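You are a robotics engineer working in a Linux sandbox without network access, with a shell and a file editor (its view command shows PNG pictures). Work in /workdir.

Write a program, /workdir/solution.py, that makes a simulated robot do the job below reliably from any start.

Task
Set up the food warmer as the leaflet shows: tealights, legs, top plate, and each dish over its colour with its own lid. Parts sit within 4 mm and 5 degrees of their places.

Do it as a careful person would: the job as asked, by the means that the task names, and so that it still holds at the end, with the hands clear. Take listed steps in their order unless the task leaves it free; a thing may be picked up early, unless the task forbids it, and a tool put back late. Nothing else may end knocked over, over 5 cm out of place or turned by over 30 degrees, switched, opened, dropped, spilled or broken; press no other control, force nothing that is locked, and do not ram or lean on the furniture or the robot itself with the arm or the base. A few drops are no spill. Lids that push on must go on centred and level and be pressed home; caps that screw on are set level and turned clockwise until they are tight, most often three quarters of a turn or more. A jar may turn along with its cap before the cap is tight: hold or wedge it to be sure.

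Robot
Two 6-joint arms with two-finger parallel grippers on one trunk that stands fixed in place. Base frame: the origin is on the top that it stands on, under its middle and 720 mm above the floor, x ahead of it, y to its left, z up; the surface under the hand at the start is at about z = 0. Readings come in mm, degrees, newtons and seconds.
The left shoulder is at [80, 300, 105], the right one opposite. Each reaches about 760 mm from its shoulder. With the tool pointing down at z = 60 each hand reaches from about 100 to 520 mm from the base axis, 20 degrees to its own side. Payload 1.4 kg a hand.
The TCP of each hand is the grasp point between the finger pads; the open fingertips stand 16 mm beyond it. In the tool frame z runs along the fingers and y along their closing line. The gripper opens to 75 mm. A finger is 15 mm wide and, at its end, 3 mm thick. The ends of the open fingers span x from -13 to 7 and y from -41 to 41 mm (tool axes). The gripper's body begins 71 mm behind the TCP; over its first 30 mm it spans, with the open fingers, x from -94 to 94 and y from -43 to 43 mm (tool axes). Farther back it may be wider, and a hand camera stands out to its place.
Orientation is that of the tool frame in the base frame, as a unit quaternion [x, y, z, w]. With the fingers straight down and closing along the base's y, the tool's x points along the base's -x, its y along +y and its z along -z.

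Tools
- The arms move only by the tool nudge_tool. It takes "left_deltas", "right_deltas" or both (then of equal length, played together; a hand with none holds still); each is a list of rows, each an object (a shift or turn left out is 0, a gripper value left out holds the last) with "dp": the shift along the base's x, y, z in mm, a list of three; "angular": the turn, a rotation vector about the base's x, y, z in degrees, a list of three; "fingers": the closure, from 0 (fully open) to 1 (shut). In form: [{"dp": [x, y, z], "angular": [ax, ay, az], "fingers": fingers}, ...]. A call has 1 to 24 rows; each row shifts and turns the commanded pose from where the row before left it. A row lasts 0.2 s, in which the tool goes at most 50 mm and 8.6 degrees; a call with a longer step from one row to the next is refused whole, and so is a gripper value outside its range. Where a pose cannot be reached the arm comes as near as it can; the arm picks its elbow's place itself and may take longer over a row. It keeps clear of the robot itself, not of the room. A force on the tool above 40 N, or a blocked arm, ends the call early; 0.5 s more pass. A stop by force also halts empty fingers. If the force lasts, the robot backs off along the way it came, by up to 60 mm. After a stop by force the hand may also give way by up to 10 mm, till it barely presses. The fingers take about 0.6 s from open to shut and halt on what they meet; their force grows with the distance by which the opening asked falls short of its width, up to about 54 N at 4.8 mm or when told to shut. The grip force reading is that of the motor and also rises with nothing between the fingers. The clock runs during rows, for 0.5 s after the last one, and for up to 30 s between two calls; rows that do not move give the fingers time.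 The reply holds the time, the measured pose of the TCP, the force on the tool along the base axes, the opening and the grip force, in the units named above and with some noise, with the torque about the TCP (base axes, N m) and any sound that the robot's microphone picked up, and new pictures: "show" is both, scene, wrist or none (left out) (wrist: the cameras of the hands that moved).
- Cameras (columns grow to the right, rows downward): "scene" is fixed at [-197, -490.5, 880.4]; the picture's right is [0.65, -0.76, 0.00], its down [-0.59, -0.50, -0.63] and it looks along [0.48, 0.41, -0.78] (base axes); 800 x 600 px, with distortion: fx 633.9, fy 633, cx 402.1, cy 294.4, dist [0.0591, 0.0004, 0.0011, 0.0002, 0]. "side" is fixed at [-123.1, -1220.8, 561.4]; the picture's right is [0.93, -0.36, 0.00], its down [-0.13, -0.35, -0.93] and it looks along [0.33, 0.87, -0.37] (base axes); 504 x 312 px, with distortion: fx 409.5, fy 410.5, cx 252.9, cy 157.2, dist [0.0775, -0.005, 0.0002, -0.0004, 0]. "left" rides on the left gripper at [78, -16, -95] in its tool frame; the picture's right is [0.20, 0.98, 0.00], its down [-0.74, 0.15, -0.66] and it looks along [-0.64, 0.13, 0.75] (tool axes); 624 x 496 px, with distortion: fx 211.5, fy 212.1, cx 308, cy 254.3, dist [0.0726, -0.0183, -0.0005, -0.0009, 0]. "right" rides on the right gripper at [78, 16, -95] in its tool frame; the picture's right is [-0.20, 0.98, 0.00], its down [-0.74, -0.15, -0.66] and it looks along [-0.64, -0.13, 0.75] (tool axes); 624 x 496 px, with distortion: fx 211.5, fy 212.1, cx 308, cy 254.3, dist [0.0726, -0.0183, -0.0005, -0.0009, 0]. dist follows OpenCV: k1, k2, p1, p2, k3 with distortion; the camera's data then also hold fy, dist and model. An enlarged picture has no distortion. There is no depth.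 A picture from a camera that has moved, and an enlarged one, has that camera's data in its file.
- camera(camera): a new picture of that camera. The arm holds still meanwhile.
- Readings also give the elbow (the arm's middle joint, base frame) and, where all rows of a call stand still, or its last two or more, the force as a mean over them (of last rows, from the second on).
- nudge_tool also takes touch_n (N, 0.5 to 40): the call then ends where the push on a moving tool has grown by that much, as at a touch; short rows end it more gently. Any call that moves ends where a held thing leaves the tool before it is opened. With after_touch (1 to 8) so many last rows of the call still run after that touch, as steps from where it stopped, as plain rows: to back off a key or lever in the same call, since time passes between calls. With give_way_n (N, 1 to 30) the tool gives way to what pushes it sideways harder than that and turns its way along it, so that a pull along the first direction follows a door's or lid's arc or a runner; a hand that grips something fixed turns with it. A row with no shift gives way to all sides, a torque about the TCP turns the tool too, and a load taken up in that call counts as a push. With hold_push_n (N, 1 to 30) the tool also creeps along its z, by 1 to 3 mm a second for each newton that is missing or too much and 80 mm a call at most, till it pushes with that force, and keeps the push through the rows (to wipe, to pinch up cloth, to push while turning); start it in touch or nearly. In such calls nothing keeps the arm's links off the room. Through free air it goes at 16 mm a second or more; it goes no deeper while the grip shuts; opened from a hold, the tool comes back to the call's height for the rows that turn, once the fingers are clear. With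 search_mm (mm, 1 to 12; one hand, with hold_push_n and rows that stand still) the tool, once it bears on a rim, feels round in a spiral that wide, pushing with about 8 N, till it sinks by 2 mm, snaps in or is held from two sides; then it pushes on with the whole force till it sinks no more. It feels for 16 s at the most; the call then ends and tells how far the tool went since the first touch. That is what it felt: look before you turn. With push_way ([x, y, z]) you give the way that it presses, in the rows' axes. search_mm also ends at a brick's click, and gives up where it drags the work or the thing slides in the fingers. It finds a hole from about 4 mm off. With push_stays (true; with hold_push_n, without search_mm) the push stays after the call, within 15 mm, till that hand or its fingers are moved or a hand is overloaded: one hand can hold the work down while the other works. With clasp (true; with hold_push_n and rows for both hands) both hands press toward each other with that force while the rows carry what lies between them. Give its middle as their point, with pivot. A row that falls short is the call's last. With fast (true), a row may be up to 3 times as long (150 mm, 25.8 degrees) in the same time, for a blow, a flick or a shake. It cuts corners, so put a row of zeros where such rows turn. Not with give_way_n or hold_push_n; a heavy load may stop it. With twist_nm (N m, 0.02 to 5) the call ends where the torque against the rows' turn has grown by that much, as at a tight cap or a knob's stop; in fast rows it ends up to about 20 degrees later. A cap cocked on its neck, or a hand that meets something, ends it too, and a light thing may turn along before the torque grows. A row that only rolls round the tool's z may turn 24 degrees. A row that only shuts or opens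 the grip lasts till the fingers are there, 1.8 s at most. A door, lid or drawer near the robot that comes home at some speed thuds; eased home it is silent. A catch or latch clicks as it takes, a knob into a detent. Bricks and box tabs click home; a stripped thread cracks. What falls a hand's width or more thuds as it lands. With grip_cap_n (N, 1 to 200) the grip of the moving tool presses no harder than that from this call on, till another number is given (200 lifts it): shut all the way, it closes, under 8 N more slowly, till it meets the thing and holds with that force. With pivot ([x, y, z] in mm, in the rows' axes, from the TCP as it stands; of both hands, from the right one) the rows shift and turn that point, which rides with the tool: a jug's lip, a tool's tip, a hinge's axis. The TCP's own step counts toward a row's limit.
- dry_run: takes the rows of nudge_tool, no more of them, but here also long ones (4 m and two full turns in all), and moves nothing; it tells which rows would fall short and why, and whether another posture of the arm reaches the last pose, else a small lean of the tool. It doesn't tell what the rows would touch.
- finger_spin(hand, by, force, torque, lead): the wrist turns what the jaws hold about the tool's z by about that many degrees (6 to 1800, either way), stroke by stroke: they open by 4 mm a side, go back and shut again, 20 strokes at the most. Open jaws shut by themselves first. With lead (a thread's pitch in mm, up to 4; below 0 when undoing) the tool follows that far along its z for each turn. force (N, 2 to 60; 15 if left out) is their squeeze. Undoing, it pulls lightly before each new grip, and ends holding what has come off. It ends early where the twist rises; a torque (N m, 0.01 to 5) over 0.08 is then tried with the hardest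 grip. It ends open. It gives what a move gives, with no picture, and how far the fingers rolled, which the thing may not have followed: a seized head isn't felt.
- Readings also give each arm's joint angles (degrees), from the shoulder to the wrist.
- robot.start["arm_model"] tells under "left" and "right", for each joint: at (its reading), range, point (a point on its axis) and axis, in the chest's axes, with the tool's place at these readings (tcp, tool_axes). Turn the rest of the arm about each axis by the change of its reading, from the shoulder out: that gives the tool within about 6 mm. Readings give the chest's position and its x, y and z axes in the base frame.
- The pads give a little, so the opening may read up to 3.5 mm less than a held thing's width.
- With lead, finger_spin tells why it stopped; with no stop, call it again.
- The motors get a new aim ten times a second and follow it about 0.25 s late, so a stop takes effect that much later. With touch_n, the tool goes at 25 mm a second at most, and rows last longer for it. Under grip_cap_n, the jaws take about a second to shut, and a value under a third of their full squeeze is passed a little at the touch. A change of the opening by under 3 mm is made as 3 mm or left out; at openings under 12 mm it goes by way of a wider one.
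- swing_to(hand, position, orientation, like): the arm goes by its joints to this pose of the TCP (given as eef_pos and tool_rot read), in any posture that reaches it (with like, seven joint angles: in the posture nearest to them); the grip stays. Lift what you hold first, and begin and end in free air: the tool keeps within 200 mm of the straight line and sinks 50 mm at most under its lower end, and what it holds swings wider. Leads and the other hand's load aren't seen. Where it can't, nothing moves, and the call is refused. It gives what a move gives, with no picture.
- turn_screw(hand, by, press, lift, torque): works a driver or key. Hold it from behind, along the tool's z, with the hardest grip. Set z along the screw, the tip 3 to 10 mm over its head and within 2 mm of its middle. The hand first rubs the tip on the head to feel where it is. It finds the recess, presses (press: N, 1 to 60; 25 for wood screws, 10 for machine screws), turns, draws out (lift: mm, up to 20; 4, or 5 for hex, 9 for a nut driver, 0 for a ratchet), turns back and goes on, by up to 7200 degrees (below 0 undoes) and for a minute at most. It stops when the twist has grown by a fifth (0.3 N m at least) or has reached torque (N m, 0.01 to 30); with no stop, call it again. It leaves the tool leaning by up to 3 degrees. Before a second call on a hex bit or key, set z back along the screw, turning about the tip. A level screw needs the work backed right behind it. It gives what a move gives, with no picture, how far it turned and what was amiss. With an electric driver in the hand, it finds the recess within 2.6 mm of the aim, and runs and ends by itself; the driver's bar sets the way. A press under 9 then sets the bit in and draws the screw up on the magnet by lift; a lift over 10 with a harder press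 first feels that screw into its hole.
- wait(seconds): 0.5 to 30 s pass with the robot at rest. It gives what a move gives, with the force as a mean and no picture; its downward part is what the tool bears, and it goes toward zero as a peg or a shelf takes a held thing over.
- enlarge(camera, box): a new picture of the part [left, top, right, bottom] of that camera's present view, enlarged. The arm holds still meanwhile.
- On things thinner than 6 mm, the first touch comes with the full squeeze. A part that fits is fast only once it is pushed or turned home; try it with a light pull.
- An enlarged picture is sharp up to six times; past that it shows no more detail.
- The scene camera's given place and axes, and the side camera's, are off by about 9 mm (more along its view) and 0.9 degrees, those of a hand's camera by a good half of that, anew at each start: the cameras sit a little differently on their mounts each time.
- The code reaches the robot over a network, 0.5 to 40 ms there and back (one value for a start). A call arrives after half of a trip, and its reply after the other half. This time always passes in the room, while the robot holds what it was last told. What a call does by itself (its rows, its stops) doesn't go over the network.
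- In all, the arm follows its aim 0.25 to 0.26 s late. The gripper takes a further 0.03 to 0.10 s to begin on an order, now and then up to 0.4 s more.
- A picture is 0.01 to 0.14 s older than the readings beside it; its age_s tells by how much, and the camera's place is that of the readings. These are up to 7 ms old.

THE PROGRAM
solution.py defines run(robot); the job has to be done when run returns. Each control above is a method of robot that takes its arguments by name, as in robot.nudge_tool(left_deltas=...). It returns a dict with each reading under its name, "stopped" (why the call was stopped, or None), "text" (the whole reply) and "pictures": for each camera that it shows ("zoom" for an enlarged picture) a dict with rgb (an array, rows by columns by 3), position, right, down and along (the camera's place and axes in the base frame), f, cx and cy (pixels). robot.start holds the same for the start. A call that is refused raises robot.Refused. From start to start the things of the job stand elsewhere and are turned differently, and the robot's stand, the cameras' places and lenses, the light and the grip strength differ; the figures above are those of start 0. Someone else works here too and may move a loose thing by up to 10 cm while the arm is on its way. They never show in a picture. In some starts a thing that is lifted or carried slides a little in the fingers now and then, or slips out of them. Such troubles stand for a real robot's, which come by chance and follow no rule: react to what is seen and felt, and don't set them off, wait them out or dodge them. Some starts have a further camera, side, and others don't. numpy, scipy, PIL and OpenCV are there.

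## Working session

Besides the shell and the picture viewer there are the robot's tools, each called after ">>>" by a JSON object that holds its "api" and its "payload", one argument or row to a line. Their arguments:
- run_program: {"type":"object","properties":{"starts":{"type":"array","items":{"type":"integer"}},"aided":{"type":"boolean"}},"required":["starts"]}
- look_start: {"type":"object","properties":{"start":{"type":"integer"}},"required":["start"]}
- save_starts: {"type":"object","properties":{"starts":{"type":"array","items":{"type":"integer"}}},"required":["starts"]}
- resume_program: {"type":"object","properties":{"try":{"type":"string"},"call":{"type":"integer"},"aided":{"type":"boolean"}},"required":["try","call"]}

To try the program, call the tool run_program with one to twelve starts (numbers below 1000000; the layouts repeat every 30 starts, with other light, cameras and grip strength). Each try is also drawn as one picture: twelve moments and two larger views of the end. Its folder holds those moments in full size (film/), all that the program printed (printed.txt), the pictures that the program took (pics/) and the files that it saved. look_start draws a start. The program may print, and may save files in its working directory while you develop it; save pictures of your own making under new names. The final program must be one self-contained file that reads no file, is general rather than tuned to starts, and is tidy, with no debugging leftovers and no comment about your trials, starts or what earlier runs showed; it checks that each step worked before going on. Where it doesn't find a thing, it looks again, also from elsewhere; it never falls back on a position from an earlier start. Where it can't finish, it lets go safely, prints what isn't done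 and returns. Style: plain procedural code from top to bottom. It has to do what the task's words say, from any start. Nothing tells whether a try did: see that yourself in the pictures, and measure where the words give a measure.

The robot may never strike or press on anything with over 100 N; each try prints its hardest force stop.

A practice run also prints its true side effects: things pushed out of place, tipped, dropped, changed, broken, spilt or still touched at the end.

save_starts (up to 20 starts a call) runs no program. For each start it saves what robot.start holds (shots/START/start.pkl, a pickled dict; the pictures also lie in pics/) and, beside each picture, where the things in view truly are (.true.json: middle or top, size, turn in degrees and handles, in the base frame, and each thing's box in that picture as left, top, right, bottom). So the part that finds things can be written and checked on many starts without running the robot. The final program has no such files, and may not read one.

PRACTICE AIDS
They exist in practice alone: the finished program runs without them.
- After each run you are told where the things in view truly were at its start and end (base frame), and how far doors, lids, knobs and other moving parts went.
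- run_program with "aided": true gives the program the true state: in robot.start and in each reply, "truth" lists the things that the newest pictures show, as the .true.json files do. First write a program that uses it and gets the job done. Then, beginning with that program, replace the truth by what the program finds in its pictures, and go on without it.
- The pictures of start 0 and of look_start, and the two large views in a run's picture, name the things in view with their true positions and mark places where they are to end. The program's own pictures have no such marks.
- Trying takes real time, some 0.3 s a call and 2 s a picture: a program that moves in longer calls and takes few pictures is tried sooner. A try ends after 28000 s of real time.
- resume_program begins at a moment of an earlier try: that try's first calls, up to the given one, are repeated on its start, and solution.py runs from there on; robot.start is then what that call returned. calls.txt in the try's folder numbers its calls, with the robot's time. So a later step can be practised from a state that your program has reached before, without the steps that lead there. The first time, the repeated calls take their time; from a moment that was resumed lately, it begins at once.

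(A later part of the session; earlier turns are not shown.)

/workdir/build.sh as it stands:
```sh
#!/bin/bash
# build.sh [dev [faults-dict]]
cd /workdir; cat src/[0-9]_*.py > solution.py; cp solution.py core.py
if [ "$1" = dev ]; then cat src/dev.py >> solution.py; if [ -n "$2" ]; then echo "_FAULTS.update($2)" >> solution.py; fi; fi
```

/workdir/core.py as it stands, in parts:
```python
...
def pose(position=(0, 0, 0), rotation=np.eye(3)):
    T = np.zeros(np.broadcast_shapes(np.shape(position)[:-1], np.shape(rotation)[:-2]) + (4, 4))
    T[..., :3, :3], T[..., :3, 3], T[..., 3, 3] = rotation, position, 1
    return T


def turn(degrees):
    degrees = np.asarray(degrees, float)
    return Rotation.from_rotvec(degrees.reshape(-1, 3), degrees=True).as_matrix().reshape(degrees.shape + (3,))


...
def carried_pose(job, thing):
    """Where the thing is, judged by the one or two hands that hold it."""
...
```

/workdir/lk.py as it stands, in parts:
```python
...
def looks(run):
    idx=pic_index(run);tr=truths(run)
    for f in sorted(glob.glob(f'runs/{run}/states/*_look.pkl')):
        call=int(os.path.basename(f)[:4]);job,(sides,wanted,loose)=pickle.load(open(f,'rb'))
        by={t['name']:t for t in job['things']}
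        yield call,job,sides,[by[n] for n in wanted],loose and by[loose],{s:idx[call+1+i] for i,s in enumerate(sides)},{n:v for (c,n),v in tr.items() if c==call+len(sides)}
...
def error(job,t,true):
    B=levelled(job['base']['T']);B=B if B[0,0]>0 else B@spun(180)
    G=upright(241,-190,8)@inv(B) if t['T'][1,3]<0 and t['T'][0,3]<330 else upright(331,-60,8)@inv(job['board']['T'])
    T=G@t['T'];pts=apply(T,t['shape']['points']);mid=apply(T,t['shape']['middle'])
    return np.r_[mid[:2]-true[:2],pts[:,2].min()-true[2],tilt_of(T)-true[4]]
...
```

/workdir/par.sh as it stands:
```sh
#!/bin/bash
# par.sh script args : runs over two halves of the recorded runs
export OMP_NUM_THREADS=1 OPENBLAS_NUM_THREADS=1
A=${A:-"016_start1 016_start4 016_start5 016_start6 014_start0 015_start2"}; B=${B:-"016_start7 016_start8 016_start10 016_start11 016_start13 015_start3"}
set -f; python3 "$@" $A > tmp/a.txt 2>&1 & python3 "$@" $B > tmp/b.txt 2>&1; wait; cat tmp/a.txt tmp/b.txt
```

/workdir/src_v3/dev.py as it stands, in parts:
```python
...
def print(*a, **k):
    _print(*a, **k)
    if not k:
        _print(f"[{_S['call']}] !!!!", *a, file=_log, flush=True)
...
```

View /workdir/tmp/c.png

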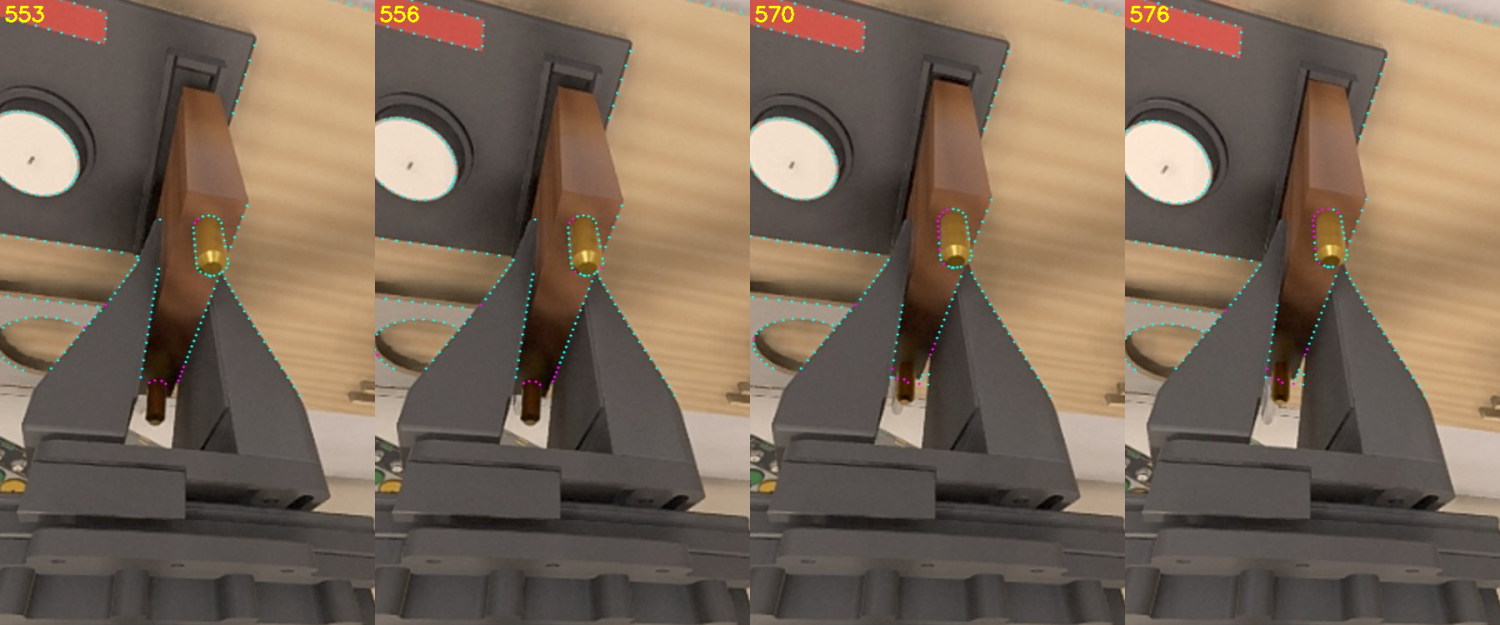

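```bash
cd /workdir; cat > t24.py <<'E'
"""In-hand height error (believed foot - true foot) jumps between looks, and true slides."""
import re,glob,sys,numpy as np
for d in sorted(sum([glob.glob('runs/'+p) for p in sys.argv[1:]],[])):
    last={};held=None;prev=None
    for l in open(d+'/log.txt'):
        m=re.match(r'\[(\d+)\] +\.([lr]) .* at \[(.*?)\].* op (\S+)',l)
        if m: last[m.group(2)]=[float(v) for v in m.group(3).split()]+[float(m.group(4))]
        m=re.match(r'\[(\d+)\] PICK (.*?) (left|right) at',l)
        if m: held=m.group(2);side=m.group(3)[0];prev=None;start=int(m.group(1));n=0
        if 'LET_GO' in l or 'slipped' in l: held=None
        m=re.match(r'\[(\d+)\] +look (.*?) \[(.*?)\] yaw \S+ tilt (\S+) change \[(.*?)\] TRUE \[(.*?), (.*?)\] foot (\S+) yaw (\S+) tilt (\d+)',l)
        if m and m.group(2)==held:
            n+=1
            if n==1: continue
            ch=np.array([float(v) for v in m.group(5).split()]);z=float(m.group(3).split()[2]);tilt=float(m.group(10))
            r={'tealight':19,'leg':45,'plate':100,'red dish':33}.get(held.split()[0],33)
            true=float(m.group(8))+r*np.sin(np.radians(tilt));err=z-true;slide=err-ch[2]-(prev or 0);prev=err
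            if abs(slide)>3.5 or abs(err)>3.5: print(d[5:],m.group(1),held,'slide %.1f'%slide,'err after %.1f'%err,ch,'tilt',m.group(4),tilt)
E
python3 t24.py '016_*' '017_*' '020_*' | grep -v -E "020_start25 (29|3|4)" | head -40
```

```text
016_start1 39 tealight 2 slide 0.9 err after 5.7 [ -6.    8.6   6.3 -15.9  -9.4  -0.4] tilt 19.0 1.0
016_start1 45 tealight 2 slide 4.3 err after 2.9 [ 4.3 -8.2 -7.   9.8  3.9 -0. ] tilt 9.9 9.0
016_start1 205 tealight 1 slide 6.2 err after -0.2 [-0.7  1.5 -5.9  0.4 -0.4  0.1] tilt 11.1 10.0
016_start1 306 leg 1 slide 3.5 err after 0.4 [ 0.5 -0.3 -3.3  0.9 -0.5 -0.2] tilt 1.4 1.0
016_start1 566 green dish slide 3.9 err after 1.8 [ 2.5  2.2 -2.1  1.1  0.4 -0.2] tilt 2.0 1.0
016_start1 643 green dish slide -3.8 err after -0.6 [-0.7  2.9  1.7  0.1 -0.3  0.1] tilt 0.3 0.0
016_start1 682 green dish slide 4.8 err after 3.6 [-0.7  2.  -2.7  0.3  0.1 -0. ] tilt 0.1 2.0
016_start1 685 green dish slide 1.2 err after 4.1 [ 0.7  0.7 -0.7 -0.1 -0.2  0. ] tilt 0.5 2.0
016_start10 166 tealight 1 slide 7.5 err after 0.4 [ 0.2  1.  -6.5  0.1 -0.2 -0. ] tilt 11.2 10.0
016_start11 190 tealight 1 slide 5.2 err after 0.3 [-0.2  1.5 -5.1 -0.3 -0.1 -0.2] tilt 11.4 10.0
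016_start11 256 leg 2 slide -3.9 err after -0.8 [ 0.8  1.3  3.7  0.3 -0.6 -0.3] tilt 0.8 1.0
016_start11 285 leg 1 slide 4.3 err after 1.1 [-0.6 -0.4 -2.7  0.5 -0.  -0.1] tilt 0.7 1.0
016_start13 169 tealight 1 slide 4.4 err after 1.2 [ 0.3  2.4 -2.1 -0.5 -0.3  0. ] tilt 11.7 11.0
016_start4 192 tealight 1 slide 5.8 err after 0.6 [ 0.7  2.4 -5.2  0.1  0.1 -0.1] tilt 10.9 11.0
016_start5 178 tealight 1 slide 6.1 err after 0.7 [-0.   1.8 -5.   0.3 -0.4  0. ] tilt 10.4 11.0
016_start5 407 yellow dish slide -3.7 err after 0.1 [-1.4  1.4  1.5  0.3 -0.8  0.1] tilt 0.7 0.0
016_start6 176 tealight 1 slide 8.3 err after 0.1 [ 0.7  2.3 -8.4  0.1 -0.1  0. ] tilt 11.0 10.0
016_start6 217 leg 2 slide 4.4 err after 0.2 [-0.3  0.6 -3.5  0.1 -0.1 -0.1] tilt 0.2 1.0
016_start6 244 leg 2 slide -3.9 err after -1.2 [-0.6  2.1  2.2  0.5 -0.3  0.2] tilt 0.5 1.0
016_start6 277 leg 1 slide 5.1 err after 1.3 [ 0.   0.7 -4.   0.4  0.2  0. ] tilt 0.2 1.0
016_start6 515 green dish slide 3.9 err after 1.0 [-1.2  2.  -3.   0.8  0.4 -0.1] tilt 0.8 1.0
016_start7 185 tealight 1 slide 8.0 err after -0.1 [ 0.3  0.4 -6.8  0.  -0.6 -0.2] tilt 11.3 10.0
016_start8 173 tealight 1 slide 6.5 err after 1.3 [ 0.5  0.6 -5.7  0.7 -0.6 -0. ] tilt 10.8 10.0
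017_start14 38 tealight 3 slide 4.8 err after 3.8 [-0.8  0.4 -0.8 -1.  -0.  -0.1] tilt 1.4 4.0
017_start14 198 tealight 1 slide 4.2 err after 0.4 [-0.4  1.8 -4.1 -0.2  0.  -0.2] tilt 11.2 10.0
017_start14 273 leg 1 slide -4.2 err after -1.2 [-0.1  1.6  3.2 -0.3 -0.3 -0.1] tilt 0.5 1.0
017_start14 302 leg 2 slide 6.5 err after 2.9 [ 2.  -0.4 -3.   1.  -2.4 -0.6] tilt 3.0 2.0
017_start14 350 plate slide 3.6 err after 3.1 [-2.3  0.2 -0.4 -0.2 -0.9  0.3] tilt 1.1 1.0
017_start14 418 red dish slide -4.2 err after 0.0 [-1.2  0.3  4.5  0.3  0.3 -0.4] tilt 0.7 0.0
017_start14 583 green dish slide -4.1 err after -0.3 [-2.3  2.4  3.   0.6  0.1  0.6] tilt 0.5 1.0
017_start15 182 tealight 1 slide 3.7 err after -0.2 [ 1.3  0.6 -3.5 -0.9 -0.4  0.1] tilt 11.9 10.0
017_start15 368 red dish slide -4.5 err after -1.1 [-2.   1.5  2.9  0.4  0.1 -0.3] tilt 0.4 0.0
017_start16 182 tealight 1 slide 4.7 err after 0.1 [ 0.6  1.6 -4.7 -0.4 -0.1  0. ] tilt 11.3 11.0
017_start16 245 leg 1 slide -23.2 err after -19.4 [ 3.8  3.   3.   0.4 -1.   0.1] tilt 3.5 79.0
017_start16 253 leg 1 slide -9.6 err after -31.2 [-2.  -2.6 -2.2 -0.5  1.6 -0.1] tilt 1.2 89.0
017_start16 259 leg 1 slide -1.5 err after -33.6 [-0.9 -0.2 -0.9 -0.1  0.2  0.1] tilt 0.3 91.0
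017_start17 193 tealight 1 slide 5.3 err after 0.3 [-1.3  1.6 -4.9 -0.4 -0.2 -0.3] tilt 11.4 10.0
017_start17 332 plate slide 6.1 err after 3.2 [-3.3  1.1 -2.3  1.1  0.5  0.1] tilt 1.0 1.0
020_start16 194 tealight 1 slide 5.0 err after 0.8 [ 0.7  0.7 -4.7 -1.6 -0.7 -0.1] tilt 12.5 12.0
020_start16 287 leg 2 slide 3.6 err after 1.5 [ 0.2  0.5 -2.1  0.6  0.   0.2] tilt 0.6 1.0
```

```bash
cd /workdir; ./build.sh; cat > t25.py <<'E'
"""Pretends that held things have slid, and sees how much of that the look finds."""
import copy,collections;from lk import *
rng=np.random.default_rng(0);R=collections.defaultdict(list)
for pat in sys.argv[1:]:
  for d in sorted(glob.glob(f'runs/{pat}')):
    run=os.path.basename(d);n=0
    for call,job,sides,wanted,loose,files,tr in looks(run):
        held=job['arms'][sides[0]]['held']
        if not held or len(sides)>1 or held['name'] not in tr: continue
        n+=1
        if n%2: continue
        name=held['name'];names=[t['name'] for t in wanted]
        for slide in (0,1):
            j=copy.deepcopy(job);arm=j['arms'][sides[0]];t=arm['held']
            if slide:
                arm['in_hand']=inv(pose((rng.normal()*1.5,0,rng.uniform(5,11)),turn((0,rng.uniform(-4,4),0))))@arm['in_hand'];t['T']=carried_pose(j,t)
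            do(j,sides,[x for x in j['things'] if x['name'] in names],None,files)
            R[t['kind'],slide].append(error(j,t,np.array(tr[name])))
for k in sorted(R):
    E=np.array(R[k]);print(k,len(E),'mean',E.mean(0),'sd',E.std(0),'|z|>3: %d%%'%(100*np.mean(np.abs(E[:,2])>3)),'xy>2.5: %d%%'%(100*np.mean(norm(E[:,:2],axis=1)>2.5)))
E
export A="020_start1[6-9] 020_start2[01]" B="020_start2[23467]"; ./par.sh t25.py
```

```text
('dish', 0) 36 mean [ 0.6  0.2  0.3 -0.2] sd [0.6 0.5 1.2 0.5] |z|>3: 2% xy>2.5: 2%
('dish', 1) 36 mean [0.3 0.2 0.5 0. ] sd [0.6 0.6 1.3 0.8] |z|>3: 5% xy>2.5: 0%
('leg', 0) 20 mean [0.1 0.3 0.1 0.1] sd [0.6 0.8 0.9 0.6] |z|>3: 0% xy>2.5: 0%
('leg', 1) 20 mean [0.  0.6 2.  3.1] sd [1.1 1.3 1.7 1.6] |z|>3: 25% xy>2.5: 5%
('lid', 0) 21 mean [-0.1 -0.1 -0.   0.2] sd [0.4 0.4 0.3 0.4] |z|>3: 0% xy>2.5: 0%
('lid', 1) 21 mean [-0.3 -0.2  0.1  0.3] sd [0.4 0.4 0.4 0.5] |z|>3: 0% xy>2.5: 0%
('tealight', 0) 37 mean [ 0.3  0.2 -0.1  0.8] sd [0.7 0.7 0.7 1.1] |z|>3: 0% xy>2.5: 0%
('tealight', 1) 37 mean [-0.7  0.6  1.2  0.9] sd [1.1 1.3 1.3 1.2] |z|>3: 10% xy>2.5: 24%
('dish', 0) 29 mean [ 0.7  0.2  0.  -0.3] sd [0.8 0.7 0.9 0.4] |z|>3: 0% xy>2.5: 3%
('dish', 1) 29 mean [ 0.4  0.1  0.4 -0.2] sd [0.8 0.6 1.  0.5] |z|>3: 3% xy>2.5: 0%
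('leg', 0) 19 mean [0.1 0.4 0.7 0.3] sd [0.7 1.4 1.3 1.2] |z|>3: 10% xy>2.5: 5%
('leg', 1) 19 mean [0.2 0.8 3.8 2.7] sd [1.2 1.8 4.8 1.5] |z|>3: 36% xy>2.5: 21%
('lid', 0) 19 mean [ 0.1 -0.  -0.3  0.2] sd [0.4 0.5 0.5 0.6] |z|>3: 0% xy>2.5: 0%
('lid', 1) 19 mean [-0.1 -0.1 -0.1  0.3] sd [0.5 0.4 0.6 0.5] |z|>3: 0% xy>2.5: 0%
('tealight', 0) 29 mean [ 0.5 -0.  -0.3  0.8] sd [0.6 0.7 0.6 0.7] |z|>3: 0% xy>2.5: 0%
('tealight', 1) 29 mean [-0.7  0.7  1.3  0.7] sd [1.  1.1 1.2 1.1] |z|>3: 6% xy>2.5: 20%
```

```bash
cd /workdir && ls && wc -l src/*.py solution.py && cat build.sh
```

```text
ba.pkl
build.sh
collect_body.py
core.py
crops.py
dv.py
ed.py
fake.py
geo.py
jl.py
kin.py
lg.sh
lk.py
mounts.pkl
par.sh
pics
plan_test.py
plot.py
rawcrops.py
runs
shots
sid.py
solution.py
src
src_v1
src_v2
src_v3
start0
sup.py
sv.py
sv2.py
t1.py
t10.py
t11.py
t12.py
t13.py
t14.py
t15.py
t16.py
t17.py
t18.py
t19.py
t2.py
t20.py
t21.py
t22.py
t23.py
t24.py
t25.py
t3.py
t4.py
t5.py
t6.py
t7.py
t8.py
t9.py
tmp
vis.py
   249 src/1_models.py
   409 src/2_vision.py
   138 src/3_arms.py
   283 src/4_motion.py
   195 src/5_look.py
   471 src/6_job.py
   164 src/dev.py
  1745 solution.py
  3654 total
#!/bin/bash
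# build.sh [dev [faults-dict]]
cd /workdir; cat src/[0-9]_*.py > solution.py; cp solution.py core.py
if [ "$1" = dev ]; then cat src/dev.py >> solution.py; if [ -n "$2" ]; then echo "_FAULTS.update($2)" >> solution.py; fi; fi
```

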